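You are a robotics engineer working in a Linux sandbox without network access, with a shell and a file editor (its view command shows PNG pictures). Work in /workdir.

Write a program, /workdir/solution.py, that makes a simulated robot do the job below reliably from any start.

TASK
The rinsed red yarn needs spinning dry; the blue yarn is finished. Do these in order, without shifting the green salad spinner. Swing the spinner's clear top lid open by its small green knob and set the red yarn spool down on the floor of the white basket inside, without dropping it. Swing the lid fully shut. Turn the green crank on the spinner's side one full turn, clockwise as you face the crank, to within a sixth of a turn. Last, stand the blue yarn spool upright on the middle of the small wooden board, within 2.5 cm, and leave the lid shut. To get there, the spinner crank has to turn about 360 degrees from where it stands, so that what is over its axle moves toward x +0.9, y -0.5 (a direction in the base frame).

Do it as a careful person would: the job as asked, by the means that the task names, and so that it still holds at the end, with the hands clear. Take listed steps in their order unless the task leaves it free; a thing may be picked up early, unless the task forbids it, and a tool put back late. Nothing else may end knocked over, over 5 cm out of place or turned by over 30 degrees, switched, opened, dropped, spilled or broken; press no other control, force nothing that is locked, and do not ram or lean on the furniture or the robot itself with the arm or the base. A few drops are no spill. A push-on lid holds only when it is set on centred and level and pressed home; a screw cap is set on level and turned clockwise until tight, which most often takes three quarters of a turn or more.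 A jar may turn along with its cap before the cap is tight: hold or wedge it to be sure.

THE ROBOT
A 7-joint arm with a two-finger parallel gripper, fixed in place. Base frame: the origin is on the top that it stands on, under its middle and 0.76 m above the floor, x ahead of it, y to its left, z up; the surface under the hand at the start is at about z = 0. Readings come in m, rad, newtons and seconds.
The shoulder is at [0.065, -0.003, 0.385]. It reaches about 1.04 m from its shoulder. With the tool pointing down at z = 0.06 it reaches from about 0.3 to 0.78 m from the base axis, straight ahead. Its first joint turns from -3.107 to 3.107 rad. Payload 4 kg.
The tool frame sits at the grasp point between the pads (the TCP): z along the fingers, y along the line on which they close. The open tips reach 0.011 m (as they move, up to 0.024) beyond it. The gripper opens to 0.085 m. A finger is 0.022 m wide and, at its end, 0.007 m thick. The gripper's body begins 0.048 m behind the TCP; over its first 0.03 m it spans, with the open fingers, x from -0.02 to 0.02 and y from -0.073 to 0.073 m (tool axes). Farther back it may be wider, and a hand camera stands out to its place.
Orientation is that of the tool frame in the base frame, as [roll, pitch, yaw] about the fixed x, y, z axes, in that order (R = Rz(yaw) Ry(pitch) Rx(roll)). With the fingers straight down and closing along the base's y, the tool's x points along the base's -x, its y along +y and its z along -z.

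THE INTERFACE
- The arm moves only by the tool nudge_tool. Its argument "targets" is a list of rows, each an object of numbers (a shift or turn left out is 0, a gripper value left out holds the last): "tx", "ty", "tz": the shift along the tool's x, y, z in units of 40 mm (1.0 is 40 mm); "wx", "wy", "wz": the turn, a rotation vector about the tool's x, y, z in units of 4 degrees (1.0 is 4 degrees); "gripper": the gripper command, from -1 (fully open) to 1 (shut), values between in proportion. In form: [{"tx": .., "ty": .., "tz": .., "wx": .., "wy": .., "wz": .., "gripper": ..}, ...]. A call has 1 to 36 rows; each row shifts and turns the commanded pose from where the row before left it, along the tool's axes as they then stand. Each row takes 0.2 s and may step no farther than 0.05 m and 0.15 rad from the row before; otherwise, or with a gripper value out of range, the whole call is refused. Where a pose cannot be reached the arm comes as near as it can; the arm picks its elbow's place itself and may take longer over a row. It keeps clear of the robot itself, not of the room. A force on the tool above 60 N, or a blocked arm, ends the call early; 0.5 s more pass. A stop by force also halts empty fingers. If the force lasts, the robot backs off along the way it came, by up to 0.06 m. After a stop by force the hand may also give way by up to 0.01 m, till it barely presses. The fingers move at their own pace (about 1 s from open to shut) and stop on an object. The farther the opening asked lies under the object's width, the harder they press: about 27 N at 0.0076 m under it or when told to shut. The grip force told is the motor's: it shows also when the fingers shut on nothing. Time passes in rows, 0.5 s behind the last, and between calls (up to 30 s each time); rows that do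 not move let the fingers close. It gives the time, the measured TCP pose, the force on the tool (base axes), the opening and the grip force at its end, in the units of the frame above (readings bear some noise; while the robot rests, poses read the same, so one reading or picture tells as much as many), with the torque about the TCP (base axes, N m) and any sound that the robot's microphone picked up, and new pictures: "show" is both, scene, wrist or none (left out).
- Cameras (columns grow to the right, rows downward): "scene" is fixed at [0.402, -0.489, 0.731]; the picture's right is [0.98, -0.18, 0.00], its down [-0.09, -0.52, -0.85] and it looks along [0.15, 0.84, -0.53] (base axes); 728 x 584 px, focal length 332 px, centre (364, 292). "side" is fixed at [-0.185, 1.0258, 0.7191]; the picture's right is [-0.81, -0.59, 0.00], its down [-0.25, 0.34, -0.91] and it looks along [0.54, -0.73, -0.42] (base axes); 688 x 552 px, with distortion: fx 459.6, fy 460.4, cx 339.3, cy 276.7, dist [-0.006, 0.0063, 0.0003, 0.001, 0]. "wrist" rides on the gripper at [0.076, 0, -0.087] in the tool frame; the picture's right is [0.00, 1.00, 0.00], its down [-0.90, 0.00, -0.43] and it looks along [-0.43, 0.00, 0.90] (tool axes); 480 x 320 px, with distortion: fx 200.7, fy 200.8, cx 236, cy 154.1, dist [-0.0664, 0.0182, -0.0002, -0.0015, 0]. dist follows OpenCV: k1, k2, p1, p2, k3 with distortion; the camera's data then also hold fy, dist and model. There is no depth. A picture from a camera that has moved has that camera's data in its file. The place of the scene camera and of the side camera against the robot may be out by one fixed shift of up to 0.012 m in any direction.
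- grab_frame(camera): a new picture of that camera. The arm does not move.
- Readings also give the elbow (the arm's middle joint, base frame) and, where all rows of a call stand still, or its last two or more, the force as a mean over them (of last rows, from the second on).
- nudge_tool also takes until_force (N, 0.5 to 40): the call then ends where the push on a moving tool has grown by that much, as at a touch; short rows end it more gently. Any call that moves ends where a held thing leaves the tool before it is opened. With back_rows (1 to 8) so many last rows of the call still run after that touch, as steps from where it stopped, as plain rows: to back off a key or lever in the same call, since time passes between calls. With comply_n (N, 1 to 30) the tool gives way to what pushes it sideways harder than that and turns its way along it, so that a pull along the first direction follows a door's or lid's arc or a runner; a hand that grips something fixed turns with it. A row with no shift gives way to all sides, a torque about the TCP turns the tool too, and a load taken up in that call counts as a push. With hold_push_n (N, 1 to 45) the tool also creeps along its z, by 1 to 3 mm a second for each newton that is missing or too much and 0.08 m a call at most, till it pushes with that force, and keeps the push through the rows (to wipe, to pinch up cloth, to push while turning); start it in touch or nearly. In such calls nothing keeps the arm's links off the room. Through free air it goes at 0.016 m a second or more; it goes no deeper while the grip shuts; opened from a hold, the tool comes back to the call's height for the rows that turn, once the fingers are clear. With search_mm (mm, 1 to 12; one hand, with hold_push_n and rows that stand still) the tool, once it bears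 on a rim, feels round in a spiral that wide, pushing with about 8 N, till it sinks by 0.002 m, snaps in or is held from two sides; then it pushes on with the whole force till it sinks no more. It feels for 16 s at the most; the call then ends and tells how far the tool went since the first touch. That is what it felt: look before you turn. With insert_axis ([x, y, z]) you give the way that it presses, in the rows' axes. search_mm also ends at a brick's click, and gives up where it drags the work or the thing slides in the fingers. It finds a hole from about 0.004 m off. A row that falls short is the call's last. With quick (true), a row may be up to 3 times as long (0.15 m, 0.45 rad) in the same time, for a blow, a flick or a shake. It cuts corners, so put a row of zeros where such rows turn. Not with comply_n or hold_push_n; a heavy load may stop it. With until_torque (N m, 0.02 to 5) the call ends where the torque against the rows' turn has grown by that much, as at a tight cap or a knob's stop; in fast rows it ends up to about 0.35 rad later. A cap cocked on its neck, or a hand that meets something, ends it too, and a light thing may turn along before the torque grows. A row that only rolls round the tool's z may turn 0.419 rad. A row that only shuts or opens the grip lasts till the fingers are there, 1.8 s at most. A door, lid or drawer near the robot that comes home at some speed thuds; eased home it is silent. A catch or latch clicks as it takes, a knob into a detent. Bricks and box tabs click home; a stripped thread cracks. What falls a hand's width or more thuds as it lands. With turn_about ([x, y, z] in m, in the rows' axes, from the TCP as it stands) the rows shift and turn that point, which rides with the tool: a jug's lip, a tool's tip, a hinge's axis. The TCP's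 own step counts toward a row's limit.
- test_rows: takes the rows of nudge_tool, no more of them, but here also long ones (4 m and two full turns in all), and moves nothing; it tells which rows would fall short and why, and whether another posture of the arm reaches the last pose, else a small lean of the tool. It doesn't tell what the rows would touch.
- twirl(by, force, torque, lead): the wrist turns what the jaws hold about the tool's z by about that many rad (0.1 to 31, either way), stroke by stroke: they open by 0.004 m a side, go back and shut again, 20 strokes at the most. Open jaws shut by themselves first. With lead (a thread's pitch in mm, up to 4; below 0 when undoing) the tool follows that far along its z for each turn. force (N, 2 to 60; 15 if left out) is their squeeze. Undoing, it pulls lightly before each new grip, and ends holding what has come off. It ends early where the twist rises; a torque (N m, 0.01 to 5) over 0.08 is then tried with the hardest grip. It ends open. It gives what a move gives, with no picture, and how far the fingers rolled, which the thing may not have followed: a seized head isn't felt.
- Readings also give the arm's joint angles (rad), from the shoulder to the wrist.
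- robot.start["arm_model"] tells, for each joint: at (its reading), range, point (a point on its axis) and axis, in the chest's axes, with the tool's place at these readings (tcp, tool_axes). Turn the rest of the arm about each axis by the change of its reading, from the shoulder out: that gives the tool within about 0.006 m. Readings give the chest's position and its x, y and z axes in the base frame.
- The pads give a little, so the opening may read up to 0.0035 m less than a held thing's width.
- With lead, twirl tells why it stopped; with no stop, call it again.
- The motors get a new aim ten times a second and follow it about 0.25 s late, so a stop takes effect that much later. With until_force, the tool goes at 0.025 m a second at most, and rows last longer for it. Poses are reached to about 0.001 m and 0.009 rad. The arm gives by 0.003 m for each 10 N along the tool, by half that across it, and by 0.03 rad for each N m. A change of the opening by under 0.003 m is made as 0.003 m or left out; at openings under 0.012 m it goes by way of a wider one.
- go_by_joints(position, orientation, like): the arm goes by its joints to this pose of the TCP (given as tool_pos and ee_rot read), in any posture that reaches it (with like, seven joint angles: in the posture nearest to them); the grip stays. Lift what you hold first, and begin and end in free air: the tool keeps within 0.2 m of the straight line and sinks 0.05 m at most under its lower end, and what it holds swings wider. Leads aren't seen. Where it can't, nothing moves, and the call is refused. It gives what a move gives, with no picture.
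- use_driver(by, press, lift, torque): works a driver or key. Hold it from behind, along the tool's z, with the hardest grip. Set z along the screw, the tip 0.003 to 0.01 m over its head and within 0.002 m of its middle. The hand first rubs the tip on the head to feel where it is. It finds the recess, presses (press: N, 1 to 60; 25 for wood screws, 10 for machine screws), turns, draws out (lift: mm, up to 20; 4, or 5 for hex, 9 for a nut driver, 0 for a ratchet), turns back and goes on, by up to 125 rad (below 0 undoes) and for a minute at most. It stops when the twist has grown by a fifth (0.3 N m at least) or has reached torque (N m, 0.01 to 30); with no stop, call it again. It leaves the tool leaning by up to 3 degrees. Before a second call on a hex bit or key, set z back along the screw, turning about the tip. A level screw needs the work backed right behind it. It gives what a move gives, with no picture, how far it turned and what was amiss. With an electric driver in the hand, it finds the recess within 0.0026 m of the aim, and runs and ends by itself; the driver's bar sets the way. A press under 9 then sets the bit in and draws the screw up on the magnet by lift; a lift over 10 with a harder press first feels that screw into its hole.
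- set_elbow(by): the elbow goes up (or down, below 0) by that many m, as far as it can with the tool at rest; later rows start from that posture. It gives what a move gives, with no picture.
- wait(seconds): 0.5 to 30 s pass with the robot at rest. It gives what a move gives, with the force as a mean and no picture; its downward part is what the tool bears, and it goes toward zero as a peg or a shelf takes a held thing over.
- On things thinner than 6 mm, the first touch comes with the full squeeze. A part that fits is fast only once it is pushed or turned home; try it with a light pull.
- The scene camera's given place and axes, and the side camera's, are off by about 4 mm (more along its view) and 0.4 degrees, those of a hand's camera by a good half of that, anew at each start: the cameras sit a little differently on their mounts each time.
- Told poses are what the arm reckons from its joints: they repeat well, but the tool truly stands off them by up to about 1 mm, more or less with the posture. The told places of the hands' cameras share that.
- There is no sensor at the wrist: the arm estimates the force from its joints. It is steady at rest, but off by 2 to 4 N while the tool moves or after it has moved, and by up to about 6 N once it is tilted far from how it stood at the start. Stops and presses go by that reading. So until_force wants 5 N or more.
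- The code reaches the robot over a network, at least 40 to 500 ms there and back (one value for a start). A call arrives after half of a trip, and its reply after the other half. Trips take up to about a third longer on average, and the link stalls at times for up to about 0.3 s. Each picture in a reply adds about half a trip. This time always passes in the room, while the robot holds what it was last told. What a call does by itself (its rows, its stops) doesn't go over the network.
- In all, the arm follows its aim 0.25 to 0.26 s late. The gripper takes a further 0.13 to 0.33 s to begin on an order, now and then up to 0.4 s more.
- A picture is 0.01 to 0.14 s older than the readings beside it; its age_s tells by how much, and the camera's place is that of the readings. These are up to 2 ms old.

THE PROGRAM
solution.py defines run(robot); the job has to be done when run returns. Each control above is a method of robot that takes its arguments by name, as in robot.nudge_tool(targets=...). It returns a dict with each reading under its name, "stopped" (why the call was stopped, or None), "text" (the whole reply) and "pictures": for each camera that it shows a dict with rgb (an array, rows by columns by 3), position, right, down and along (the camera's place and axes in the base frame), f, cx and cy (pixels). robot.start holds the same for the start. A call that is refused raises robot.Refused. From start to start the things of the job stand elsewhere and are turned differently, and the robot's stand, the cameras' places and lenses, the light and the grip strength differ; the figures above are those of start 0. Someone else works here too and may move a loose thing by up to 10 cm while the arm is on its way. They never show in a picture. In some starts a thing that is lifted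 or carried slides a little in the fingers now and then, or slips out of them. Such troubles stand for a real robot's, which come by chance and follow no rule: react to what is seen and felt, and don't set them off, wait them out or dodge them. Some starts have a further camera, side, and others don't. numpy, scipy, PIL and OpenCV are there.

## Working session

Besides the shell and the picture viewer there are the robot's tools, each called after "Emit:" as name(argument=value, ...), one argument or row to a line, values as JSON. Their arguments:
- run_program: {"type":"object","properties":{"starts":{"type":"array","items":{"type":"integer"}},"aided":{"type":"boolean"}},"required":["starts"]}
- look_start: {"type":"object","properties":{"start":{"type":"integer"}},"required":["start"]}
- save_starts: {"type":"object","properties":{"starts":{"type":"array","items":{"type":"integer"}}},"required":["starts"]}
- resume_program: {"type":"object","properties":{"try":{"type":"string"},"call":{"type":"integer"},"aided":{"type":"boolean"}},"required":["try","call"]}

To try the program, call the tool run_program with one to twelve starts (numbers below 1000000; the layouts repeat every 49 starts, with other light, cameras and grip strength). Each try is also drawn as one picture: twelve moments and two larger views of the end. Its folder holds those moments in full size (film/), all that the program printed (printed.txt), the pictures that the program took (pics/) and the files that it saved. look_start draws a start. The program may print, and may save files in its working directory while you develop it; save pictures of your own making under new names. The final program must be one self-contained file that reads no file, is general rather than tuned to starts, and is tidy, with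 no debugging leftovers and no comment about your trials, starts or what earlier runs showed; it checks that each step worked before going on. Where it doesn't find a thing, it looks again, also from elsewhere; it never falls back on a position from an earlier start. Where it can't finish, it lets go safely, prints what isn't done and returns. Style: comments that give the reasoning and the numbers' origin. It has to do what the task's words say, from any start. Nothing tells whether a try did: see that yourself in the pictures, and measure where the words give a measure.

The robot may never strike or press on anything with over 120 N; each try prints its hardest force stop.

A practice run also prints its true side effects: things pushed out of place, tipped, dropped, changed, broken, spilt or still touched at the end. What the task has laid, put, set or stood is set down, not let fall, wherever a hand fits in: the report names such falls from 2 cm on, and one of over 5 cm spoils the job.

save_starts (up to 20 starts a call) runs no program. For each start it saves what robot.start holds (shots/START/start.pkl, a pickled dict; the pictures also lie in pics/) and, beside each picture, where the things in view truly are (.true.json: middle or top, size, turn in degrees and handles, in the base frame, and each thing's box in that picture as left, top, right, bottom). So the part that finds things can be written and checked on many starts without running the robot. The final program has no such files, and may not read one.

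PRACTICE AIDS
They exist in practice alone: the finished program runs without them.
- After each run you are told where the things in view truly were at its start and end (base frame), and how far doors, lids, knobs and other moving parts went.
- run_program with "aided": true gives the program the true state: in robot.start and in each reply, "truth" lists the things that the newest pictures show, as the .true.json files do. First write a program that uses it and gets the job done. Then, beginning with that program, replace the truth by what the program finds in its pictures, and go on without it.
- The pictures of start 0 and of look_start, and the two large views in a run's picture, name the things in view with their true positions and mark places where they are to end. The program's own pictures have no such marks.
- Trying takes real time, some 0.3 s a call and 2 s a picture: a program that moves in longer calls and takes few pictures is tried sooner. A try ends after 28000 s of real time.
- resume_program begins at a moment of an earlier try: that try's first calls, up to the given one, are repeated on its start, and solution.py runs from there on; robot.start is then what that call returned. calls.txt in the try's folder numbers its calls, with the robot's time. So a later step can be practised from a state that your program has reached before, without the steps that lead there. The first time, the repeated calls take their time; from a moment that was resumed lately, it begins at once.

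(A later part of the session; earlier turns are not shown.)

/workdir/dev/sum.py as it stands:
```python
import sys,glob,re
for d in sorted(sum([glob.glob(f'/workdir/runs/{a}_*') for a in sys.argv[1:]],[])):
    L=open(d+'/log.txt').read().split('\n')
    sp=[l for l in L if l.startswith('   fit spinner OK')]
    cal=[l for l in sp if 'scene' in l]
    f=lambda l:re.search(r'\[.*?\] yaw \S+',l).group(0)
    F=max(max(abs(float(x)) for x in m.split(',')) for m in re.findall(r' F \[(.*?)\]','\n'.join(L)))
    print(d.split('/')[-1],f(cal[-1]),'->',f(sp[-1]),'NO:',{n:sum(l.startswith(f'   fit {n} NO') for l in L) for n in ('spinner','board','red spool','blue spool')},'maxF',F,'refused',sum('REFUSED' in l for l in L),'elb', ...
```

Emit:
run_program(
  starts=[10100,10250,10950,11100,11350,11400,11500,11700,11800,12000,12050,12100],
)

```text
start 10100: the program ran to its end; ended at 1010 s after 431 calls; force stops 0; side effects: none; picture: runs/031_start10100/film.png
truly, at the start (base frame, m): spinner lid middle [0.615, 0.221, 0.546], turned to -0.0 degrees (shut 0.0, open 95.0); yarn spool middle [0.659, 0.02, 0.345], turned 114.0 degrees; spinner basket top [0.615, 0.224, 0.419], turned 3.0 degrees; spinner crank middle [0.789, 0.234, 0.345], turned to -0.0 degrees (shut 0.0, open 360.0); yarn spool middle [0.374, -0.01, 0.345], turned -178.0 degrees; breakfast board middle [0.851, -0.227, 0.306], turned -9.0 degrees; spinner basket middle [0.615, 0.224, 0.446], turned to -0.0 degrees (shut 0.0, open 360.0); salad spinner middle [0.617, 0.227, 0.425], turned 3.0 degrees
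truly, at the end (base frame, m): spinner lid middle [0.615, 0.22, 0.546], turned to -0.0 degrees (shut 0.0, open 95.0); yarn spool middle [0.611, 0.219, 0.464], turned 86.0 degrees; spinner crank middle [0.789, 0.232, 0.345], turned to 360.0 degrees (shut 0.0, open 360.0); yarn spool middle [0.851, -0.228, 0.357], turned 91.0 degrees; breakfast board middle [0.851, -0.227, 0.306], turned -9.0 degrees
truly, parts that move: spinner lid turns from 0 (shut) to 95 (open) degrees: -0 at the start, -0 to 91.7 on the way, -0 at the end; spinner crank turns from 0 (shut) to 360 (open) degrees: -0 at the start, -0 to 360 on the way, 360 at the end; spinner basket turns from 0 (shut) to 360 (open) degrees: -0 at the start, -0 to -0 on the way, 0 at the end; spinner basket turns from 0 (shut) to 360 (open) degrees: 0 at the start, 0 to 0 on the way, 0 at the end; spinner basket turns from 0 (shut) to 360 (open) degrees: 0 at the start, 0 to 2035.3 on the way, 2035.3 at the end; spinner basket turns from 0 (shut) to 360 (open) degrees: 0 at the start, 0 to 0 on the way, 0 at the end; spinner basket turns from 0 (shut) to 360 (open) degrees: 278.9 at the start, 275.6 to 1706.2 on the way, 1706.2 at the end; spinner basket turns from 0 (shut) to 360 (open) degrees: 1727.6 at the start, 1727.6 to 2159.9 on the way, 2159.9 at the end
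All done.

start 10250: the program ran to its end; ended at 463 s after 204 calls; force stops 0; side effects: none; picture: runs/031_start10250/film.png
truly, at the start (base frame, m): spinner lid middle [0.437, 0.186, 0.246], turned to -0.0 degrees (shut 0.0, open 95.0); yarn spool middle [0.792, 0.129, 0.045], turned -168.0 degrees; spinner basket top [0.438, 0.188, 0.119], turned -38.0 degrees; spinner crank middle [0.575, 0.08, 0.045], turned to -0.0 degrees (shut 0.0, open 360.0); yarn spool middle [0.594, -0.195, 0.045], turned 173.0 degrees; breakfast board middle [0.824, -0.1, 0.006], turned 6.0 degrees; spinner basket middle [0.438, 0.188, 0.146], turned to -0.0 degrees (shut 0.0, open 360.0)
truly, at the end (base frame, m): spinner lid middle [0.437, 0.186, 0.246], turned to -0.0 degrees (shut 0.0, open 95.0); yarn spool middle [0.438, 0.191, 0.164], turned -77.0 degrees; spinner crank middle [0.576, 0.081, 0.045], turned to 356.0 degrees (shut 0.0, open 360.0); yarn spool middle [0.826, -0.098, 0.057], turned -91.0 degrees; breakfast board middle [0.824, -0.1, 0.006], turned 6.0 degrees
truly, parts that move: spinner lid turns from 0 (shut) to 95 (open) degrees: -0 at the start, -0 to 90.5 on the way, -0 at the end; spinner crank turns from 0 (shut) to 360 (open) degrees: -0 at the start, -0.2 to 356 on the way, 356 at the end; spinner basket turns from 0 (shut) to 360 (open) degrees: -0 at the start, -0 to -0 on the way, -0 at the end; spinner basket turns from 0 (shut) to 360 (open) degrees: -0 at the start, -1 to 2135.8 on the way, 2135.8 at the end; spinner basket turns from 0 (shut) to 360 (open) degrees: -0.1 at the start, -0.1 to -0.1 on the way, -0.1 at the end; spinner basket turns from 0 (shut) to 360 (open) degrees: 707.4 at the start, 706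 to 707.4 on the way, 706 at the end; spinner basket turns from 0 (shut) to 360 (open) degrees: 1405.7 at the start, 1405.7 to 1793.8 on the way, 1793.8 at the end; spinner basket turns from 0 (shut) to 360 (open) degrees: 2135.8 at the start, 2135.8 to 2135.8 on the way, 2135.8 at the end
All done.

start 10950: the program ran to its end; ended at 429 s after 216 calls; force stops 0; side effects: none; picture: runs/031_start10950/film.png
truly, at the start (base frame, m): spinner lid middle [0.341, 0.129, 0.246], turned to -0.0 degrees (shut 0.0, open 95.0); yarn spool middle [0.654, 0.002, 0.045], turned -1.0 degrees; spinner crank middle [0.183, 0.202, 0.045], turned to -0.0 degrees (shut 0.0, open 360.0); yarn spool middle [0.521, -0.241, 0.045], turned -129.0 degrees; breakfast board middle [0.89, -0.008, 0.006], turned -136.0 degrees; spinner basket middle [0.34, 0.126, 0.146], turned to -0.0 degrees (shut 0.0, open 360.0)
truly, at the end (base frame, m): spinner lid middle [0.347, 0.131, 0.246], turned to -0.0 degrees (shut 0.0, open 95.0); yarn spool middle [0.344, 0.132, 0.164], turned 80.0 degrees; spinner basket top [0.345, 0.129, 0.119], turned 139.0 degrees; spinner crank middle [0.192, 0.212, 0.045], turned to 358.0 degrees (shut 0.0, open 360.0); yarn spool middle [0.892, -0.006, 0.057], turned -1.0 degrees; breakfast board middle [0.89, -0.008, 0.006], turned -136.0 degrees
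truly, parts that move: spinner lid turns from 0 (shut) to 95 (open) degrees: -0 at the start, -0 to 92.8 on the way, -0 at the end; spinner crank turns from 0 (shut) to 360 (open) degrees: -0 at the start, -0 to 358 on the way, 358 at the end; spinner basket turns from 0 (shut) to 360 (open) degrees: -0 at the start, -0 to 2059.7 on the way, 2059.7 at the end; spinner basket turns from 0 (shut) to 360 (open) degrees: -0 at the start, -0 to -0 on the way, -0 at the end; spinner basket turns from 0 (shut) to 360 (open) degrees: -0 at the start, -0 to -0 on the way, -0 at the end; spinner basket turns from 0 (shut) to 360 (open) degrees: 352.3 at the start, 351.8 to 352.4 on the way, 351.8 at the end; spinner basket turns from 0 (shut) to 360 (open) degrees: 695 at the start, 695 to 695.1 on the way, 695.1 at the end; spinner basket turns from 0 (shut) to 360 (open) degrees: 1035.5 at the start, 1035.5 to 1366.3 on the way, 1366.3 at the end
All done.

start 11100: the program ran to its end; ended at 400 s after 205 calls; force stops 0; side effects: none; picture: runs/031_start11100/film.png
truly, at the start (base frame, m): spinner lid middle [0.657, 0.297, 0.246], turned to -0.0 degrees (shut 0.0, open 95.0); yarn spool middle [0.769, 0.051, 0.045], turned 132.0 degrees; spinner basket top [0.657, 0.294, 0.119], turned -177.0 degrees; spinner crank middle [0.483, 0.285, 0.045], turned to -0.0 degrees (shut 0.0, open 360.0); yarn spool middle [0.386, -0.02, 0.045], turned -26.0 degrees; breakfast board middle [0.719, -0.273, 0.006], turned 157.0 degrees
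truly, at the end (base frame, m): spinner lid middle [0.657, 0.297, 0.246], turned to -0.0 degrees (shut 0.0, open 95.0); yarn spool middle [0.663, 0.296, 0.164], turned 55.0 degrees; spinner basket top [0.658, 0.294, 0.119], turned -166.0 degrees; spinner crank middle [0.483, 0.288, 0.045], turned to 361.9 degrees (shut 0.0, open 360.0); yarn spool middle [0.718, -0.273, 0.057], turned -171.0 degrees; breakfast board middle [0.719, -0.273, 0.006], turned 158.0 degrees
truly, parts that move: spinner lid turns from 0 (shut) to 95 (open) degrees: -0 at the start, -0 to 93 on the way, -0 at the end; spinner crank turns from 0 (shut) to 360 (open) degrees: -0 at the start, -0 to 361.9 on the way, 361.9 at the end; spinner basket turns from 0 (shut) to 360 (open) degrees: -0 at the start, -0 to 1818.8 on the way, 1818.8 at the end; spinner basket turns from 0 (shut) to 360 (open) degrees: -0 at the start, -0 to 1464.4 on the way, 1463.9 at the end; spinner basket turns from 0 (shut) to 360 (open) degrees: 2171.4 at the start, 2171.4 to 2171.4 on the way, 2171.4 at the end
All done.

start 11350: the program ran to its end; ended at 425 s after 199 calls; force stops 0; side effects: none; picture: runs/031_start11350/film.png
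truly, at the start (base frame, m): spinner lid middle [0.332, 0.345, 0.246], turned to -0.0 degrees (shut 0.0, open 95.0); yarn spool middle [0.151, 0.637, 0.045], turned -81.0 degrees; spinner basket top [0.334, 0.347, 0.119], turned -37.0 degrees; spinner crank middle [0.473, 0.242, 0.045], turned to -0.0 degrees (shut 0.0, open 360.0); yarn spool middle [0.445, 0.708, 0.045], turned -5.0 degrees; breakfast board middle [0.186, 0.826, 0.006], turned -6.0 degrees
truly, at the end (base frame, m): spinner lid middle [0.333, 0.343, 0.246], turned to -0.0 degrees (shut 0.0, open 95.0); yarn spool middle [0.336, 0.345, 0.164], turned 116.0 degrees; spinner crank middle [0.474, 0.24, 0.045], turned to 357.2 degrees (shut 0.0, open 360.0); yarn spool middle [0.185, 0.824, 0.057], turned 28.0 degrees; breakfast board middle [0.186, 0.826, 0.006], turned -6.0 degrees; spinner basket middle [0.335, 0.346, 0.146], turned to 2143.1 degrees (shut 0.0, open 360.0)
truly, parts that move: spinner lid turns from 0 (shut) to 95 (open) degrees: -0 at the start, -0 to 89.6 on the way, -0 at the end; spinner crank turns from 0 (shut) to 360 (open) degrees: -0 at the start, -0 to 357.2 on the way, 357.2 at the end; spinner basket turns from 0 (shut) to 360 (open) degrees: -0 at the start, -0 to -0 on the way, -0 at the end; spinner basket turns from 0 (shut) to 360 (open) degrees: -0 at the start, -0 to 2143.1 on the way, 2143.1 at the end; spinner basket turns from 0 (shut) to 360 (open) degrees: -0 at the start, -0 to 0.1 on the way, 0.1 at the end; spinner basket turns from 0 (shut) to 360 (open) degrees: 1082.9 at the start, 1082.9 to 1431.9 on the way, 1431.9 at the end
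All done.

start 11400: the program ran to its end; ended at 402 s after 211 calls; force stops 0; side effects: none; picture: runs/031_start11400/film.png
truly, at the start (base frame, m): spinner lid middle [0.317, 0.216, 0.246], turned to -0.0 degrees (shut 0.0, open 95.0); yarn spool middle [0.63, 0.452, 0.045], turned 90.0 degrees; spinner basket top [0.316, 0.213, 0.119], turned 163.0 degrees; spinner crank middle [0.149, 0.265, 0.045], turned to -0.0 degrees (shut 0.0, open 360.0); yarn spool middle [0.675, 0.047, 0.045], turned 61.0 degrees; breakfast board middle [0.72, 0.297, 0.006], turned -132.0 degrees; spinner basket middle [0.316, 0.213, 0.146], turned to -0.0 degrees (shut 0.0, open 360.0)
truly, at the end (base frame, m): spinner lid middle [0.316, 0.223, 0.246], turned to -0.0 degrees (shut 0.0, open 95.0); yarn spool middle [0.306, 0.231, 0.164], turned 142.0 degrees; spinner basket top [0.315, 0.22, 0.119], turned 150.0 degrees; spinner crank middle [0.15, 0.277, 0.045], turned to 358.2 degrees (shut 0.0, open 360.0); yarn spool middle [0.722, 0.298, 0.057], turned 42.0 degrees; breakfast board middle [0.72, 0.297, 0.006], turned -132.0 degrees; spinner basket middle [0.315, 0.22, 0.146], turned to 2149.5 degrees (shut 0.0, open 360.0); salad spinner middle [0.312, 0.219, 0.125], turned 160.0 degrees
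truly, parts that move: spinner lid turns from 0 (shut) to 95 (open) degrees: -0 at the start, -0 to 92.8 on the way, -0 at the end; spinner crank turns from 0 (shut) to 360 (open) degrees: -0 at the start, -0.1 to 358.3 on the way, 358.2 at the end; spinner basket turns from 0 (shut) to 360 (open) degrees: -0 at the start, -0 to -0 on the way, -0 at the end; spinner basket turns from 0 (shut) to 360 (open) degrees: -0 at the start, -0.8 to -0 on the way, -0.8 at the end; spinner basket turns from 0 (shut) to 360 (open) degrees: -0.8 at the start, -0.8 to 2149.6 on the way, 2149.5 at the end; spinner basket turns from 0 (shut) to 360 (open) degrees: -0.8 at the start, -0.8 to -0.8 on the way, -0.8 at the end; spinner basket turns from 0 (shut) to 360 (open) degrees: 696.9 at the start, 688.3 to 1514.2 on the way, 1514.2 at the end; spinner basket turns from 0 (shut) to 360 (open) degrees: 2149.5 at the start, 2149.5 to 2149.5 on the way, 2149.5 at the end
All done.

start 11500: the program ran to its end; ended at 382 s after 196 calls; force stops 0; side effects: none; picture: runs/031_start11500/film.png
truly, at the start (base frame, m): spinner lid middle [0.458, 0.031, 0.246], turned to -0.0 degrees (shut 0.0, open 95.0); yarn spool middle [0.695, 0.13, 0.045], turned -17.0 degrees; spinner basket top [0.457, 0.034, 0.119], turned 17.0 degrees; spinner crank middle [0.624, 0.085, 0.045], turned to -0.0 degrees (shut 0.0, open 360.0); yarn spool middle [0.749, -0.169, 0.045], turned 163.0 degrees; breakfast board middle [0.715, 0.28, 0.006], turned 178.0 degrees
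truly, at the end (base frame, m): spinner lid middle [0.457, 0.036, 0.246], turned to -0.0 degrees (shut 0.0, open 95.0); yarn spool middle [0.455, 0.038, 0.164], turned -28.0 degrees; spinner basket top [0.456, 0.038, 0.119], turned 23.0 degrees; spinner crank middle [0.624, 0.087, 0.045], turned to 361.1 degrees (shut 0.0, open 360.0); yarn spool middle [0.716, 0.282, 0.057], turned -160.0 degrees; breakfast board middle [0.715, 0.28, 0.006], turned 178.0 degrees; spinner basket middle [0.456, 0.038, 0.146], turned to 2166.8 degrees (shut 0.0, open 360.0); salad spinner middle [0.458, 0.042, 0.125], turned 17.0 degrees
truly, parts that move: spinner lid turns from 0 (shut) to 95 (open) degrees: -0 at the start, -0 to 93.2 on the way, -0 at the end; spinner crank turns from 0 (shut) to 360 (open) degrees: -0 at the start, -0.1 to 361.1 on the way, 361.1 at the end; spinner basket turns from 0 (shut) to 360 (open) degrees: -0 at the start, -0 to -0 on the way, 0 at the end; spinner basket turns from 0 (shut) to 360 (open) degrees: -0 at the start, -0.5 to 2166.8 on the way, 2166.8 at the end; spinner basket turns from 0 (shut) to 360 (open) degrees: 0 at the start, 0 to 0 on the way, 0 at the end; spinner basket turns from 0 (shut) to 360 (open) degrees: 0 at the start, 0 to 0 on the way, 0 at the end; spinner basket turns from 0 (shut) to 360 (open) degrees: 359.1 at the start, 357.5 to 359.1 on the way, 357.5 at the end; spinner basket turns from 0 (shut) to 360 (open) degrees: 1074.7 at the start, 1074.7 to 1074.7 on the way, 1074.7 at the end
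All done.

start 11700: the program ran to its end; ended at 436 s after 198 calls; force stops 0; side effects: none; picture: runs/031_start11700/film.png
truly, at the start (base frame, m): spinner lid middle [0.61, 0.139, 0.246], turned to -0.0 degrees (shut 0.0, open 95.0); yarn spool middle [0.931, 0.087, 0.045], turned 134.0 degrees; spinner basket top [0.612, 0.14, 0.119], turned -65.0 degrees; spinner crank middle [0.685, -0.019, 0.045], turned to -0.0 degrees (shut 0.0, open 360.0); yarn spool middle [0.745, -0.206, 0.045], turned 149.0 degrees; breakfast board middle [0.882, -0.077, 0.006], turned 67.0 degrees
truly, at the end (base frame, m): spinner lid middle [0.609, 0.135, 0.246], turned to -0.0 degrees (shut 0.0, open 95.0); yarn spool middle [0.607, 0.159, 0.164], turned -165.0 degrees; spinner basket top [0.612, 0.136, 0.119], turned -64.0 degrees; spinner crank middle [0.684, -0.022, 0.045], turned to 360.2 degrees (shut 0.0, open 360.0); yarn spool middle [0.885, -0.076, 0.057], turned 114.0 degrees; breakfast board middle [0.882, -0.077, 0.006], turned 67.0 degrees; spinner basket middle [0.612, 0.136, 0.146], turned to 2161.3 degrees (shut 0.0, open 360.0); salad spinner middle [0.615, 0.135, 0.125], turned -65.0 degrees
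truly, parts that move: spinner lid turns from 0 (shut) to 95 (open) degrees: -0 at the start, -0 to 84.9 on the way, -0 at the end; spinner crank turns from 0 (shut) to 360 (open) degrees: -0 at the start, -0.1 to 360.2 on the way, 360.2 at the end; spinner basket turns from 0 (shut) to 360 (open) degrees: -0 at the start, -0 to -0 on the way, 0 at the end; spinner basket turns from 0 (shut) to 360 (open) degrees: -0 at the start, -0.6 to 0.2 on the way, 0.2 at the end; spinner basket turns from 0 (shut) to 360 (open) degrees: 0.2 at the start, 0.2 to 1422.4 on the way, 1422.4 at the end; spinner basket turns from 0 (shut) to 360 (open) degrees: 0.2 at the start, 0.2 to 2.1 on the way, 2.1 at the end; spinner basket turns from 0 (shut) to 360 (open) degrees: 345.7 at the start, 343.3 to 346.2 on the way, 343.3 at the end; spinner basket turns from 0 (shut) to 360 (open) degrees: 697.3 at the start, 697 to 697.3 on the way, 697 at the end
All done.

start 11800: the program ran to its end; ended at 472 s after 219 calls; force stops 0; side effects: none; picture: runs/031_start11800/film.png
truly, at the start (base frame, m): spinner lid middle [0.377, 0.385, 0.546], turned to -0.0 degrees (shut 0.0, open 95.0); yarn spool middle [0.663, 0.215, 0.345], turned -179.0 degrees; spinner basket top [0.378, 0.382, 0.419], turned -171.0 degrees; spinner crank middle [0.206, 0.354, 0.345], turned to -0.0 degrees (shut 0.0, open 360.0); yarn spool middle [0.558, 0.005, 0.345], turned -167.0 degrees; breakfast board middle [0.779, 0.059, 0.306], turned 147.0 degrees; spinner basket middle [0.378, 0.382, 0.446], turned to -0.0 degrees (shut 0.0, open 360.0); salad spinner middle [0.376, 0.379, 0.425], turned -171.0 degrees
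truly, at the end (base frame, m): spinner lid middle [0.376, 0.385, 0.546], turned to -0.0 degrees (shut 0.0, open 95.0); yarn spool middle [0.389, 0.382, 0.464], turned 105.0 degrees; spinner basket top [0.376, 0.383, 0.419], turned 159.0 degrees; spinner crank middle [0.205, 0.348, 0.345], turned to 354.8 degrees (shut 0.0, open 360.0); yarn spool middle [0.779, 0.06, 0.357], turned 148.0 degrees; breakfast board middle [0.779, 0.059, 0.306], turned 147.0 degrees
truly, parts that move: spinner lid turns from 0 (shut) to 95 (open) degrees: -0 at the start, -0 to 92.4 on the way, -0 at the end; spinner crank turns from 0 (shut) to 360 (open) degrees: -0 at the start, -0 to 354.8 on the way, 354.8 at the end; spinner basket turns from 0 (shut) to 360 (open) degrees: -0 at the start, -0 to -0 on the way, -0 at the end; spinner basket turns from 0 (shut) to 360 (open) degrees: -0 at the start, -0.1 to -0 on the way, -0 at the end; spinner basket turns from 0 (shut) to 360 (open) degrees: -0 at the start, -0 to 2128.8 on the way, 2128.8 at the end; spinner basket turns from 0 (shut) to 360 (open) degrees: 352.4 at the start, 352.4 to 1331.5 on the way, 1331.5 at the end; spinner basket turns from 0 (shut) to 360 (open) degrees: 969.1 at the start, 969 to 1774.3 on the way, 1774.3 at the end
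All done.

start 12000: the program ran to its end; ended at 483 s after 232 calls; force stops 0; side effects: none; picture: runs/031_start12000/film.png
truly, at the start (base frame, m): spinner lid middle [0.582, 0.29, 0.546], turned to -0.0 degrees (shut 0.0, open 95.0); yarn spool middle [0.695, 0.014, 0.345], turned 77.0 degrees; spinner basket top [0.583, 0.293, 0.419], turned -25.0 degrees; spinner crank middle [0.741, 0.219, 0.345], turned to -0.0 degrees (shut 0.0, open 360.0); yarn spool middle [0.562, -0.064, 0.345], turned 9.0 degrees; breakfast board middle [0.995, 0.003, 0.306], turned -14.0 degrees; spinner basket middle [0.583, 0.293, 0.446], turned to -0.0 degrees (shut 0.0, open 360.0)
truly, at the end (base frame, m): spinner lid middle [0.582, 0.291, 0.546], turned to -0.0 degrees (shut 0.0, open 95.0); yarn spool middle [0.596, 0.304, 0.464], turned 72.0 degrees; spinner basket top [0.583, 0.294, 0.419], turned -24.0 degrees; spinner crank middle [0.741, 0.22, 0.345], turned to 360.1 degrees (shut 0.0, open 360.0); yarn spool middle [0.998, 0.003, 0.357], turned -51.0 degrees; breakfast board middle [0.995, 0.003, 0.306], turned -14.0 degrees; spinner basket middle [0.583, 0.294, 0.446], turned to 2160.6 degrees (shut 0.0, open 360.0); salad spinner middle [0.587, 0.295, 0.425], turned -25.0 degrees
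truly, parts that move: spinner lid turns from 0 (shut) to 95 (open) degrees: -0 at the start, -0 to 84.6 on the way, -0 at the end; spinner crank turns from 0 (shut) to 360 (open) degrees: -0 at the start, -0.1 to 360.1 on the way, 360.1 at the end; spinner basket turns from 0 (shut) to 360 (open) degrees: -0 at the start, -0.4 to 1976.4 on the way, 1976.4 at the end; spinner basket turns from 0 (shut) to 360 (open) degrees: -0.4 at the start, -0.4 to 1249.1 on the way, 1249.1 at the end; spinner basket turns from 0 (shut) to 360 (open) degrees: -0.4 at the start, -0.4 to 2160.6 on the way, 2160.6 at the end; spinner basket turns from 0 (shut) to 360 (open) degrees: 1975.7 at the start, 1975.7 to 2160.6 on the way, 2160.6 at the end
All done.

start 12050: the program ran to its end; ended at 408 s after 199 calls; force stops 0; side effects: none; picture: runs/031_start12050/film.png
truly, at the start (base frame, m): spinner lid middle [0.566, 0.364, 0.546], turned to -0.0 degrees (shut 0.0, open 95.0); yarn spool middle [0.868, 0.249, 0.345], turned -105.0 degrees; spinner crank middle [0.504, 0.201, 0.345], turned to -0.0 degrees (shut 0.0, open 360.0); yarn spool middle [0.53, 0.077, 0.345], turned 97.0 degrees; breakfast board middle [0.929, -0.055, 0.306], turned -29.0 degrees
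truly, at the end (base frame, m): spinner lid middle [0.567, 0.363, 0.546], turned to -0.0 degrees (shut 0.0, open 95.0); yarn spool middle [0.583, 0.372, 0.464], turned -91.0 degrees; spinner crank middle [0.504, 0.2, 0.345], turned to 360.1 degrees (shut 0.0, open 360.0); yarn spool middle [0.927, -0.061, 0.357], turned 27.0 degrees; breakfast board middle [0.929, -0.055, 0.306], turned -29.0 degrees
truly, parts that move: spinner lid turns from 0 (shut) to 95 (open) degrees: -0 at the start, -0 to 92.3 on the way, -0 at the end; spinner crank turns from 0 (shut) to 360 (open) degrees: -0 at the start, -0.2 to 360.1 on the way, 360.1 at the end; spinner basket turns from 0 (shut) to 360 (open) degrees: -0 at the start, -0.1 to 2160.7 on the way, 2160.7 at the end; spinner basket turns from 0 (shut) to 360 (open) degrees: -0 at the start, -0.1 to -0 on the way, -0.1 at the end; spinner basket turns from 0 (shut) to 360 (open) degrees: -0.1 at the start, -1.5 to 1078.8 on the way, 1078.7 at the end; spinner basket turns from 0 (shut) to 360 (open) degrees: 349.8 at the start, 349.8 to 351.1 on the way, 351.1 at the end
All done.

start 12100: the program ran to its end; ended at 471 s after 218 calls; force stops 0; side effects: none; picture: runs/031_start12100/film.png
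truly, at the start (base frame, m): spinner lid middle [0.179, 0.765, 0.246], turned to -0.0 degrees (shut 0.0, open 95.0); yarn spool middle [0.451, 0.519, 0.045], turned 172.0 degrees; spinner basket top [0.182, 0.764, 0.119], turned -111.0 degrees; spinner crank middle [0.12, 0.601, 0.045], turned to -0.0 degrees (shut 0.0, open 360.0); yarn spool middle [0.088, 0.424, 0.045], turned -62.0 degrees; breakfast board middle [0.408, 0.386, 0.006], turned 76.0 degrees
truly, at the end (base frame, m): spinner lid middle [0.179, 0.764, 0.246], turned to -0.0 degrees (shut 0.0, open 95.0); yarn spool middle [0.178, 0.759, 0.164], turned 140.0 degrees; spinner basket top [0.182, 0.763, 0.119], turned -112.0 degrees; spinner crank middle [0.121, 0.6, 0.045], turned to 359.8 degrees (shut 0.0, open 360.0); yarn spool middle [0.41, 0.387, 0.057], turned -54.0 degrees; breakfast board middle [0.408, 0.386, 0.006], turned 76.0 degrees
truly, parts that move: spinner lid turns from 0 (shut) to 95 (open) degrees: -0 at the start, -0 to 92 on the way, -0 at the end; spinner crank turns from 0 (shut) to 360 (open) degrees: -0 at the start, -0 to 359.8 on the way, 359.8 at the end; spinner basket turns from 0 (shut) to 360 (open) degrees: -0 at the start, -0 to -0 on the way, -0 at the end; spinner basket turns from 0 (shut) to 360 (open) degrees: -0 at the start, -0 to 2158.6 on the way, 2158.6 at the end; spinner basket turns from 0 (shut) to 360 (open) degrees: -0 at the start, -0 to 713.4 on the way, 713.4 at the end; spinner basket turns from 0 (shut) to 360 (open) degrees: 358.3 at the start, 358.3 to 1075.7 on the way, 1075.7 at the end; spinner basket turns from 0 (shut) to 360 (open) degrees: 1443.2 at the start, 1443.2 to 1805.7 on the way, 1805.7 at the end; spinner basket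 turns from 0 (shut) to 360 (open) degrees: 2158.4 at the start, 2158.4 to 2158.6 on the way, 2158.6 at the end
All done.
```

```bash
cd /workdir; python dev/sum.py 031; grep -E "turn_crank|fit spinner" runs/031_start10100/log.txt | awk '/turn_crank/{f=1} f' | awk '/fit spinner/{for(i=1;i<=NF;i++) if($i=="crank") printf("\ncrank %s d %s: ", $(i+1), $(i-3)); next} /travel/{printf("%s ", $3=="go_by"?"g":"N"); next} {printf("[%s t%s] ",$4,$6)}'; echo; cat runs/031_*/printed.txt | sort | uniq -c
```

```text
031_start10100 [0.6132 0.2219 0.2997] yaw 3.1 -> [0.613  0.22   0.2997] yaw 2.8 NO: {'spinner': 0, 'board': 0, 'red spool': 0, 'blue spool': 1} maxF 6.7 refused 2 elb 0.020 lookouts 0 cpu 281.
031_start10250 [ 0.4367  0.187  -0.0001] yaw -38.1 -> [ 0.437   0.1876 -0.0001] yaw -39.0 NO: {'spinner': 0, 'board': 0, 'red spool': 0, 'blue spool': 0} maxF 8.4 refused 0 elb 0.010 lookouts 0 cpu 74.0
031_start10950 [ 0.3415  0.1272 -0.0005] yaw 153.8 -> [ 0.3465  0.1294 -0.0005] yaw 150.9 NO: {'spinner': 0, 'board': 0, 'red spool': 0, 'blue spool': 0} maxF 7.3 refused 0 elb 0.013 lookouts 0 cpu 72.1
031_start11100 [ 0.6579  0.2947 -0.0006] yaw -177.1 -> [ 0.6584  0.2959 -0.0006] yaw -177.4 NO: {'spinner': 0, 'board': 0, 'red spool': 0, 'blue spool': 0} maxF 7.1 refused 0 elb 0.016 lookouts 0 cpu 68.1
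031_start11350 [ 0.3347  0.3471 -0.0009] yaw -37.3 -> [ 0.336   0.3457 -0.0009] yaw -38.3 NO: {'spinner': 0, 'board': 0, 'red spool': 0, 'blue spool': 0} maxF 6.2 refused 0 elb 0.014 lookouts 0 cpu 68.1
031_start11400 [ 0.3161  0.215  -0.0003] yaw 163.1 -> [ 0.3154  0.222  -0.0003] yaw 160.6 NO: {'spinner': 0, 'board': 0, 'red spool': 0, 'blue spool': 0} maxF 6.8 refused 1 elb 0.240 lookouts 0 cpu 76.7
031_start11500 [ 0.4576  0.0351 -0.0014] yaw 17.1 -> [ 0.4568  0.0398 -0.0014] yaw 16.5 NO: {'spinner': 0, 'board': 0, 'red spool': 0, 'blue spool': 0} maxF 14.5 refused 0 elb 0.006 lookouts 0 cpu 65.3
031_start11700 [ 0.61    0.1399 -0.0007] yaw -65.5 -> [ 0.6091  0.1363 -0.0007] yaw -65.6 NO: {'spinner': 0, 'board': 0, 'red spool': 0, 'blue spool': 0} maxF 5.2 refused 1 elb 0.010 lookouts 0 cpu 84.0
031_start11800 [0.3754 0.3816 0.3004] yaw -170.5 -> [0.3741 0.3824 0.3004] yaw -169.7 NO: {'spinner': 0, 'board': 0, 'red spool': 0, 'blue spool': 0} maxF 7.2 refused 1 elb 0.140 lookouts 0 cpu 76.1
031_start12000 [0.5842 0.2925 0.2995] yaw -25.0 -> [0.585  0.293  0.2995] yaw -24.9 NO: {'spinner': 0, 'board': 0, 'red spool': 0, 'blue spool': 0} maxF 6.9 refused 1 elb 0.016 lookouts 0 cpu 102.
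031_start12050 [0.568  0.3633 0.2998] yaw -111.8 -> [0.5684 0.3619 0.2998] yaw -112.1 NO: {'spinner': 0, 'board': 0, 'red spool': 0, 'blue spool': 0} maxF 15.7 refused 0 elb 0.013 lookouts 0 cpu 78.9
031_start12100 [ 0.181  0.763 -0.001] yaw -110.5 -> [ 0.1812  0.7618 -0.001 ] yaw -110.3 NO: {'spinner': 0, 'board': 0, 'red spool': 0, 'blue spool': 0} maxF 5.8 refused 2 elb 0.021 lookouts 0 cpu 66.2
[1 t261.2] g g g g g 
crank -1.6 d 0.8: [6 t281.2] [1 t283.1] [19 t287.7] [1 t289.8] [3 t291.1] g g 
crank 19.2 d 0.3: [6 t303.6] [1 t305.6] [19 t310.1] [1 t311.6] [3 t312.9] g g g 
crank 47.2 d 1.0: [6 t325.2] [1 t327.3] [19 t331.8] [1 t333.5] [3 t334.9] g g 
crank 87.8 d 0.3: [6 t344.3] [1 t346.3] [19 t350.8] [1 t352.3] [3 t353.6] g g 
crank 125.1 d 0.7: [6 t362.4] [1 t364.6] [19 t369.1] [1 t371.0] [3 t372.3] N 
crank 155.5 d 0.2: [6 t380.1] [1 t382.1] [19 t386.6] [1 t388.3] [3 t389.6] g 
crank 182.8 d 1.1: [5 t398.9] [1 t400.9] [19 t405.5] [1 t407.8] [3 t409.1] g 
crank 188.2 d 0.2: [6 t417.8] [1 t420.0] [19 t424.6] [1 t425.9] [3 t427.9] g 
crank 202.0 d 0.8: [5 t436.4] [1 t438.6] [19 t443.1] [1 t444.4] [3 t445.7] g 
crank 213.2 d 0.3: [5 t454.8] [1 t456.8] [19 t461.3] [1 t463.5] [3 t464.9] g 
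crank 222.1 d 0.5: [6 t473.1] [1 t475.2] [19 t479.8] [1 t481.1] [3 t483.1] g 
crank 226.3 d 0.1: [5 t492.1] [1 t494.1] [19 t498.6] [1 t500.8] [3 t502.3] g 
crank 229.9 d 0.2: [6 t510.8] [1 t512.8] [19 t517.3] [1 t519.4] [3 t520.9] g 
crank 234.3 d 0.2: [5 t529.2] [1 t531.7] [19 t536.2] [1 t537.9] [3 t539.4] g 
crank 237.9 d 0.3: [6 t547.7] [1 t549.8] [19 t554.3] [1 t555.6] [3 t556.9] g 
crank 241.8 d 0.2: [6 t571.5] [1 t573.5] [19 t578.0] [1 t580.2] [3 t581.7] g 
crank 247.1 d 0.5: [6 t596.6] [1 t598.9] [19 t603.4] [1 t604.9] [3 t606.2] g g g g g g g g 
crank 251.0 d 1.3: [6 t640.0] [1 t642.0] [19 t646.5] [1 t647.9] [3 t649.2] g 
crank 259.9 d 0.3: [6 t665.7] [1 t667.7] [19 t672.4] [1 t673.7] [3 t675.8] g 
crank 269.1 d 0.4: [5 t691.7] [1 t693.7] [19 t698.2] [1 t699.6] [3 t700.9] g 
crank 276.9 d 0.1: [6 t715.9] [1 t718.0] [19 t722.5] [1 t724.0] [3 t725.3] g 
crank 280.4 d 0.2: [5 t739.5] [1 t741.7] [19 t746.2] [1 t747.7] [3 t749.1] g 
crank 284.4 d 0.1: [5 t763.3] [1 t765.3] [19 t769.8] [1 t771.3] [3 t772.6] g 
crank 288.3 d 0.9: [6 t786.4] [1 t788.5] [19 t793.0] [1 t794.3] [3 t795.7] g 
crank 292.5 d 0.9: [5 t809.8] [1 t812.0] [19 t816.5] [1 t818.0] [3 t819.3] g 
crank 296.7 d 0.6: [5 t833.5] [1 t835.5] [19 t840.0] [1 t841.3] [3 t842.7] g 
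crank 300.4 d 0.1: [5 t857.4] [1 t859.4] [19 t863.9] [1 t865.2] [3 t866.7] g g g g g g g 
crank 304.3 d 1.6: [6 t902.5] [1 t904.5] [19 t909.1] [1 t910.8] [3 t912.1] g 
crank 325.3 d 1.6: [6 t920.4] [1 t922.4] [19 t926.9] [1 t928.7] [3 t930.0] g 
crank 338.2 d 0.2: [6 t939.8] [1 t941.8] [19 t946.3] [1 t948.3] [3 t949.6] 
crank 359.5 d 0.5: 
crank 360.0 d 0.8: 
crank 358.9 d 0.3: 
crank 358.7 d 0.5: 
crank 359.2 d 0.5: 
crank 358.2 d 0.3: 
     12 All done.
```

```bash
cd /workdir; for s in 11400 11800; do grep -B3 -A3 -E "elb 0\.(1|2|0[4-9])" runs/031_start$s/log.txt | cut -c1-250; echo; done; for s in 11500 12050; do grep -B1 -A1 -E " F \[[^]]*1[0-9]\.[0-9]" runs/031_start$s/log.txt | cut -c1-260; done; grep -h REFUSED runs/03[01]*/log.txt | sort | uniq -c
```

```text
   fit blue spool OK 3 [0.6744 0.0437 0.0447] yaw -1.5 tilt 0 d 4.9  to 38/38 fo 7/8 ya 28/42 
37 swing_lid/swing nudge 5 t 91.2 [0.3458, 0.2996, 0.2786] F [0.3, -0.4, -0.4] op 0.0504 0.1 q [0.243, 0.611, -0.737, 1.648, 0.258, 1.164, -1.016] elb 0.001  
38 swing_lid/swing nudge 1 t 93.3 [0.3459, 0.2989, 0.2788] F [0.1, -0.6, 0.0] op 0.026 24.9 q [0.243, 0.609, -0.735, 1.648, 0.258, 1.166, -1.016] elb 0.000  
39 swing_lid/swing nudge 33 t 100.5 [0.2665, 0.0401, 0.4686] F [-1.7, 2.4, 2.1] op 0.026 24.6 q [-1.838, 1.155, -1.511, 2.22, -0.41, 1.155, 0.621] elb 0.240  
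40 swing_lid/swing nudge 1 t 102.8 [0.2669, 0.0402, 0.4687] F [0.2, 0.6, -1.2] op 0.0504 0.0 q [-1.836, 1.154, -1.511, 2.217, -0.41, 1.157, 0.62] elb 0.000  
41 swing_lid/swing nudge 3 t 104.0 [0.2634, 0.0002, 0.4686] F [0.6, 1.3, -0.9] op 0.0504 0.0 q [-1.881, 1.168, -1.487, 2.117, -0.361, 1.295, 0.59] elb 0.000  
   fit spinner OK 3 [ 0.3166  0.2148 -0.0003] yaw 163.3 tilt 0 d 1.4 lid 92.6 crank -0.9 bo 59/63 hi 92/119 ge 22/53 kn 62/68 ha 54/56 

   fit blue spool OK 3 [0.5617 0.0005 0.3454] yaw 3.6 tilt 0 d 6.1  to 44/51 fo 15/18 ya 55/61 
138 turn_crank/swing nudge 6 t 318.7 [0.168, 0.3691, 0.4723] F [0.6, -0.1, 1.1] op 0.0365 0.1 q [0.541, 0.417, -1.145, 1.367, 0.344, 1.658, 1.662] elb 0.001  
139 turn_crank/swing nudge 1 t 320.9 [0.1679, 0.3692, 0.4726] F [0.6, 0.2, 1.1] op 0.0216 21.2 q [0.541, 0.417, -1.145, 1.367, 0.342, 1.656, 1.662] elb 0.000  
140 turn_crank/swing nudge 19 t 326.4 [0.1807, 0.2932, 0.4519] F [-0.9, 0.0, 0.1] op 0.0216 21.8 q [1.749, -0.581, 0.949, 2.381, -0.618, 0.632, 3.0] elb 0.140  
141 turn_crank/swing nudge 1 t 328.0 [0.1808, 0.2934, 0.451] F [1.4, 1.7, -3.0] op 0.036 0.0 q [1.744, -0.572, 0.948, 2.377, -0.616, 0.641, 2.997] elb 0.000  
142 turn_crank/swing nudge 3 t 329.4 [0.1882, 0.2601, 0.4739] F [1.2, 0.7, -3.2] op 0.036 0.0 q [1.714, -0.714, 0.885, 2.313, -0.372, 0.738, 2.738] elb 0.047  
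143 turn_crank/swing/approach/travel go_by 0 t 331.8 [0.1557, 0.2773, 0.533] F [1.8, 0.1, -1.7] op 0.036 0.1 q [1.705, -0.627, 0.74, 2.117, -0.408, 0.951, 2.58] elb 0.002  
144 turn_crank/swing/approach/travel go_by 0 t 334.3 [0.1862, 0.2953, 0.495] F [-0.7, -0.8, -1.2] op 0.036 0.0 q [1.785, -0.195, 0.557, 1.745, 0.047, 1.337, 2.065] elb 0.006  
   fit spinner OK 3 [0.3726 0.3833 0.3004] yaw -170.0 tilt 0 d 0.8 lid 0.0 crank 220.8 bo 58/58 hi 27/32 ge 22/69 kn 41/41 ha 69/72 

86 swing_lid/swing nudge 1 t 187.0 [0.4023, 0.2159, 0.4652] F [-2.0, -2.8, 2.8] op 0.0255 31.5 q [1.557, 1.059, 0.897, 1.395, 0.675, 1.806, -1.543] elb 0.000  
87 swing_lid/swing nudge 33 t 194.3 [0.4854, -0.0486, 0.2866] F [-4.8, 0.5, 14.5] op 0.0255 31.1 q [0.319, 0.447, 0.614, 1.772, -0.295, 1.014, -0.37] elb 0.004  ['heard: thud']
88 swing_lid/swing nudge 1 t 196.0 [0.4854, -0.0487, 0.2865] F [0.7, -1.4, 0.6] op 0.0502 0.1 q [0.318, 0.447, 0.613, 1.772, -0.295, 1.016, -0.37] elb 0.000  
82 swing_lid/swing nudge 1 t 178.6 [0.7294, 0.2863, 0.7596] F [-2.1, 1.1, 9.4] op 0.0256 35.9 q [0.009, 1.192, -0.318, 0.248, -1.859, 1.518, 0.11] elb 0.000  
83 swing_lid/swing nudge 33 t 185.9 [0.4891, 0.3836, 0.5786] F [4.7, 7.6, 15.7] op 0.0256 36.6 q [0.272, 0.496, 0.087, 1.213, -1.161, 1.569, 1.716] elb 0.004  ['heard: thud']
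84 swing_lid/swing nudge 1 t 188.1 [0.4891, 0.3836, 0.5785] F [0.2, 3.9, 6.3] op 0.0499 0.1 q [0.271, 0.492, 0.086, 1.218, -1.162, 1.566, 1.719] elb 0.000  
     10 REFUSED go_by_joints it found no way there; nothing moved
```

```bash
cd /workdir; echo thuds; for r in 020 021 022 023 024 025 030 031; do n=$(ls -d runs/${r}_*/log.txt 2>/dev/null | wc -l); t=$(grep -l "swing_lid.*thud" runs/${r}_*/log.txt 2>/dev/null | wc -l); echo $r $n $t; done; grep -H "swing_lid.*thud" runs/02[0-9]_*/log.txt runs/03*/log.txt | cut -c1-200 | head -30; echo; echo elbows; grep -H -E "nudge.* elb 0\.(1|2|3|0[4-9])" runs/02[0-9]_*/log.txt runs/03*/log.txt | cut -c1-250
```

```text
thuds
020 4 1
021 12 5
022 12 3
023 12 3
024 8 4
025 4 0
030 4 2
031 12 5
runs/020_start735024/log.txt:85 swing_lid/swing nudge 33 t 198.6 [0.5622, 0.3793, 0.2843] F [-4.3, -4.7, 6.0] op 0.026 34.2 q [0.684, 0.866, 0.086, 0.911, -0.054, 1.365, -1.691] elb 0.005  ['heard: th
runs/021_start319417/log.txt:79 swing_lid/swing nudge 33 t 175.2 [0.4755, 0.2063, 0.2784] F [1.5, -1.2, 7.9] op 0.0256 28.4 q [-0.087, 0.92, -0.309, 1.258, -0.433, 1.569, -0.803] elb 0.002  ['heard: t
runs/021_start464539/log.txt:81 swing_lid/swing nudge 1 t 179.4 [0.4596, -0.0736, 0.2819] F [1.8, 0.8, 0.3] op 0.05 0.0 q [0.281, 0.23, 0.599, 2.14, -0.377, 0.545, 0.538] elb 0.000  ['heard: thud']
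runs/021_start479780/log.txt:83 swing_lid/swing nudge 33 t 173.9 [0.6042, 0.0178, 0.2838] F [1.0, -1.3, 5.5] op 0.0255 20.5 q [0.044, 0.651, 0.024, 1.33, -0.016, 1.157, 1.204] elb 0.005  ['heard: thud
runs/021_start503635/log.txt:85 swing_lid/swing nudge 1 t 204.3 [0.7355, 0.2351, 0.2847] F [1.4, -0.5, -0.6] op 0.0499 0.1 q [0.431, 1.054, 0.368, 0.536, -0.304, 1.464, -0.113] elb 0.000  ['heard: thu
runs/021_start615369/log.txt:88 swing_lid/swing nudge 33 t 197.4 [0.495, 0.1582, 0.2812] F [-4.6, -2.1, 3.6] op 0.0255 42.1 q [0.22, 0.656, -0.009, 1.388, -0.18, 1.358, -0.555] elb 0.003  ['heard: thu
runs/022_start34657/log.txt:76 swing_lid/swing nudge 33 t 166.0 [0.6852, 0.4142, 0.2815] F [-1.0, 3.7, 4.3] op 0.0261 32.0 q [0.869, 0.82, 0.494, 1.265, -0.504, 0.564, 0.187] elb 0.003  ['heard: thud'
runs/022_start532893/log.txt:78 swing_lid/swing nudge 33 t 204.4 [0.6125, 0.0487, 0.2821] F [-3.9, 1.0, 2.3] op 0.026 42.2 q [0.016, 0.826, -0.112, 1.023, 0.037, 1.477, -0.243] elb 0.000  ['heard: thu
runs/022_start579966/log.txt:70 swing_lid/swing nudge 33 t 192.1 [0.5397, 0.3715, 0.2766] F [1.0, -6.2, 7.1] op 0.0259 31.9 q [0.168, 1.087, -0.199, 0.958, -0.75, 1.532, -1.042] elb 0.001  ['heard: th
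runs/023_start106039/log.txt:88 swing_lid/swing nudge 33 t 208.8 [0.4404, -0.1303, 0.279] F [-7.4, 1.6, 10.5] op 0.0255 20.3 q [-1.004, 0.674, -0.288, 1.712, -0.538, 1.246, -0.785] elb 0.002  ['heard:
runs/023_start507076/log.txt:88 swing_lid/swing nudge 33 t 204.4 [0.5602, 0.3779, 0.2854] F [1.0, -1.5, 9.3] op 0.0255 24.5 q [0.668, 0.855, 0.059, 0.929, -0.045, 1.354, -1.913] elb 0.005  ['heard: th
runs/023_start772682/log.txt:86 swing_lid/swing nudge 33 t 191.2 [0.3244, 0.4586, 0.2834] F [0.1, -3.1, 6.9] op 0.0255 38.2 q [1.0, 0.623, -0.08, 1.389, 0.054, 1.127, -1.684] elb 0.002  ['heard: thud'
runs/024_start106039/log.txt:86 swing_lid/swing nudge 33 t 222.8 [0.4396, -0.1315, 0.2798] F [-6.0, 1.4, 11.1] op 0.0255 20.0 q [-1.007, 0.719, -0.293, 1.66, -0.524, 1.314, -0.752] elb 0.002  ['heard:
runs/024_start490006/log.txt:85 swing_lid/swing nudge 33 t 205.9 [0.6089, 0.1417, 0.5794] F [-1.5, 1.2, 8.8] op 0.026 42.7 q [0.642, 0.216, -0.012, 1.47, 0.937, 1.103, -1.368] elb 0.003  ['heard: thud
runs/024_start490011/log.txt:89 swing_lid/swing nudge 1 t 213.2 [0.402, 0.004, 0.2824] F [0.7, -0.9, -0.1] op 0.0504 0.0 q [0.705, 0.178, 0.709, 2.171, -0.052, 0.691, -0.471] elb 0.000  ['heard: thud'
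runs/024_start490032/log.txt:85 swing_lid/swing nudge 33 t 193.1 [0.3473, 0.2957, 0.2811] F [2.2, -4.3, 4.5] op 0.0257 35.2 q [0.244, 0.541, -0.586, 1.7, 0.066, 1.08, -1.223] elb 0.003  ['heard: thud'
runs/030_start45/log.txt:81 swing_lid/swing nudge 33 t 205.3 [0.4901, 0.388, 0.5771] F [0.7, 0.8, 6.9] op 0.0256 25.2 q [0.384, 0.476, 0.255, 1.244, -1.22, 1.58, 1.731] elb 0.000  ['heard: thud']
runs/030_start46/log.txt:104 swing_lid/swing nudge 33 t 245.0 [0.1005, 0.7893, 0.2791] F [3.3, 1.7, 2.8] op 0.0255 30.3 q [1.494, 0.993, 0.124, 0.763, -0.326, 0.981, 0.515] elb 0.000  ['heard: thud']
runs/031_start11400/log.txt:87 swing_lid/swing nudge 1 t 197.4 [0.3449, 0.3004, 0.281] F [0.5, -0.3, -1.9] op 0.0504 0.1 q [0.281, 0.524, -0.534, 1.712, 0.024, 1.058, -1.218] elb 0.000  ['heard: thud'
runs/031_start11500/log.txt:87 swing_lid/swing nudge 33 t 194.3 [0.4854, -0.0486, 0.2866] F [-4.8, 0.5, 14.5] op 0.0255 31.1 q [0.319, 0.447, 0.614, 1.772, -0.295, 1.014, -0.37] elb 0.004  ['heard: th
runs/031_start11800/log.txt:89 swing_lid/swing nudge 33 t 226.2 [0.3591, 0.4668, 0.583] F [4.7, -1.4, 2.2] op 0.0259 21.9 q [0.637, 0.461, -0.658, 0.82, 0.255, 1.611, 0.117] elb 0.004  ['heard: thud']
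runs/031_start12050/log.txt:83 swing_lid/swing nudge 33 t 185.9 [0.4891, 0.3836, 0.5786] F [4.7, 7.6, 15.7] op 0.0256 36.6 q [0.272, 0.496, 0.087, 1.213, -1.161, 1.569, 1.716] elb 0.004  ['heard: thud
runs/031_start12100/log.txt:96 swing_lid/swing nudge 33 t 229.3 [0.0987, 0.7874, 0.2827] F [0.2, 0.0, 5.8] op 0.0256 33.4 q [1.504, 1.002, 0.106, 0.719, -0.251, 1.028, 0.386] elb 0.002  ['heard: thud'

elbows
runs/024_start490023/log.txt:39 swing_lid/swing nudge 33 t 123.4 [0.2595, -0.0346, 0.4734] F [1.8, 0.6, 5.0] op 0.0259 32.7 q [0.73, -0.588, 1.721, 2.208, -0.55, 1.468, 2.243] elb 0.041  
runs/031_start11400/log.txt:39 swing_lid/swing nudge 33 t 100.5 [0.2665, 0.0401, 0.4686] F [-1.7, 2.4, 2.1] op 0.026 24.6 q [-1.838, 1.155, -1.511, 2.22, -0.41, 1.155, 0.621] elb 0.240  
runs/031_start11800/log.txt:140 turn_crank/swing nudge 19 t 326.4 [0.1807, 0.2932, 0.4519] F [-0.9, 0.0, 0.1] op 0.0216 21.8 q [1.749, -0.581, 0.949, 2.381, -0.618, 0.632, 3.0] elb 0.140  
runs/031_start11800/log.txt:142 turn_crank/swing nudge 3 t 329.4 [0.1882, 0.2601, 0.4739] F [1.2, 0.7, -3.2] op 0.036 0.0 q [1.714, -0.714, 0.885, 2.313, -0.372, 0.738, 2.738] elb 0.047  
```

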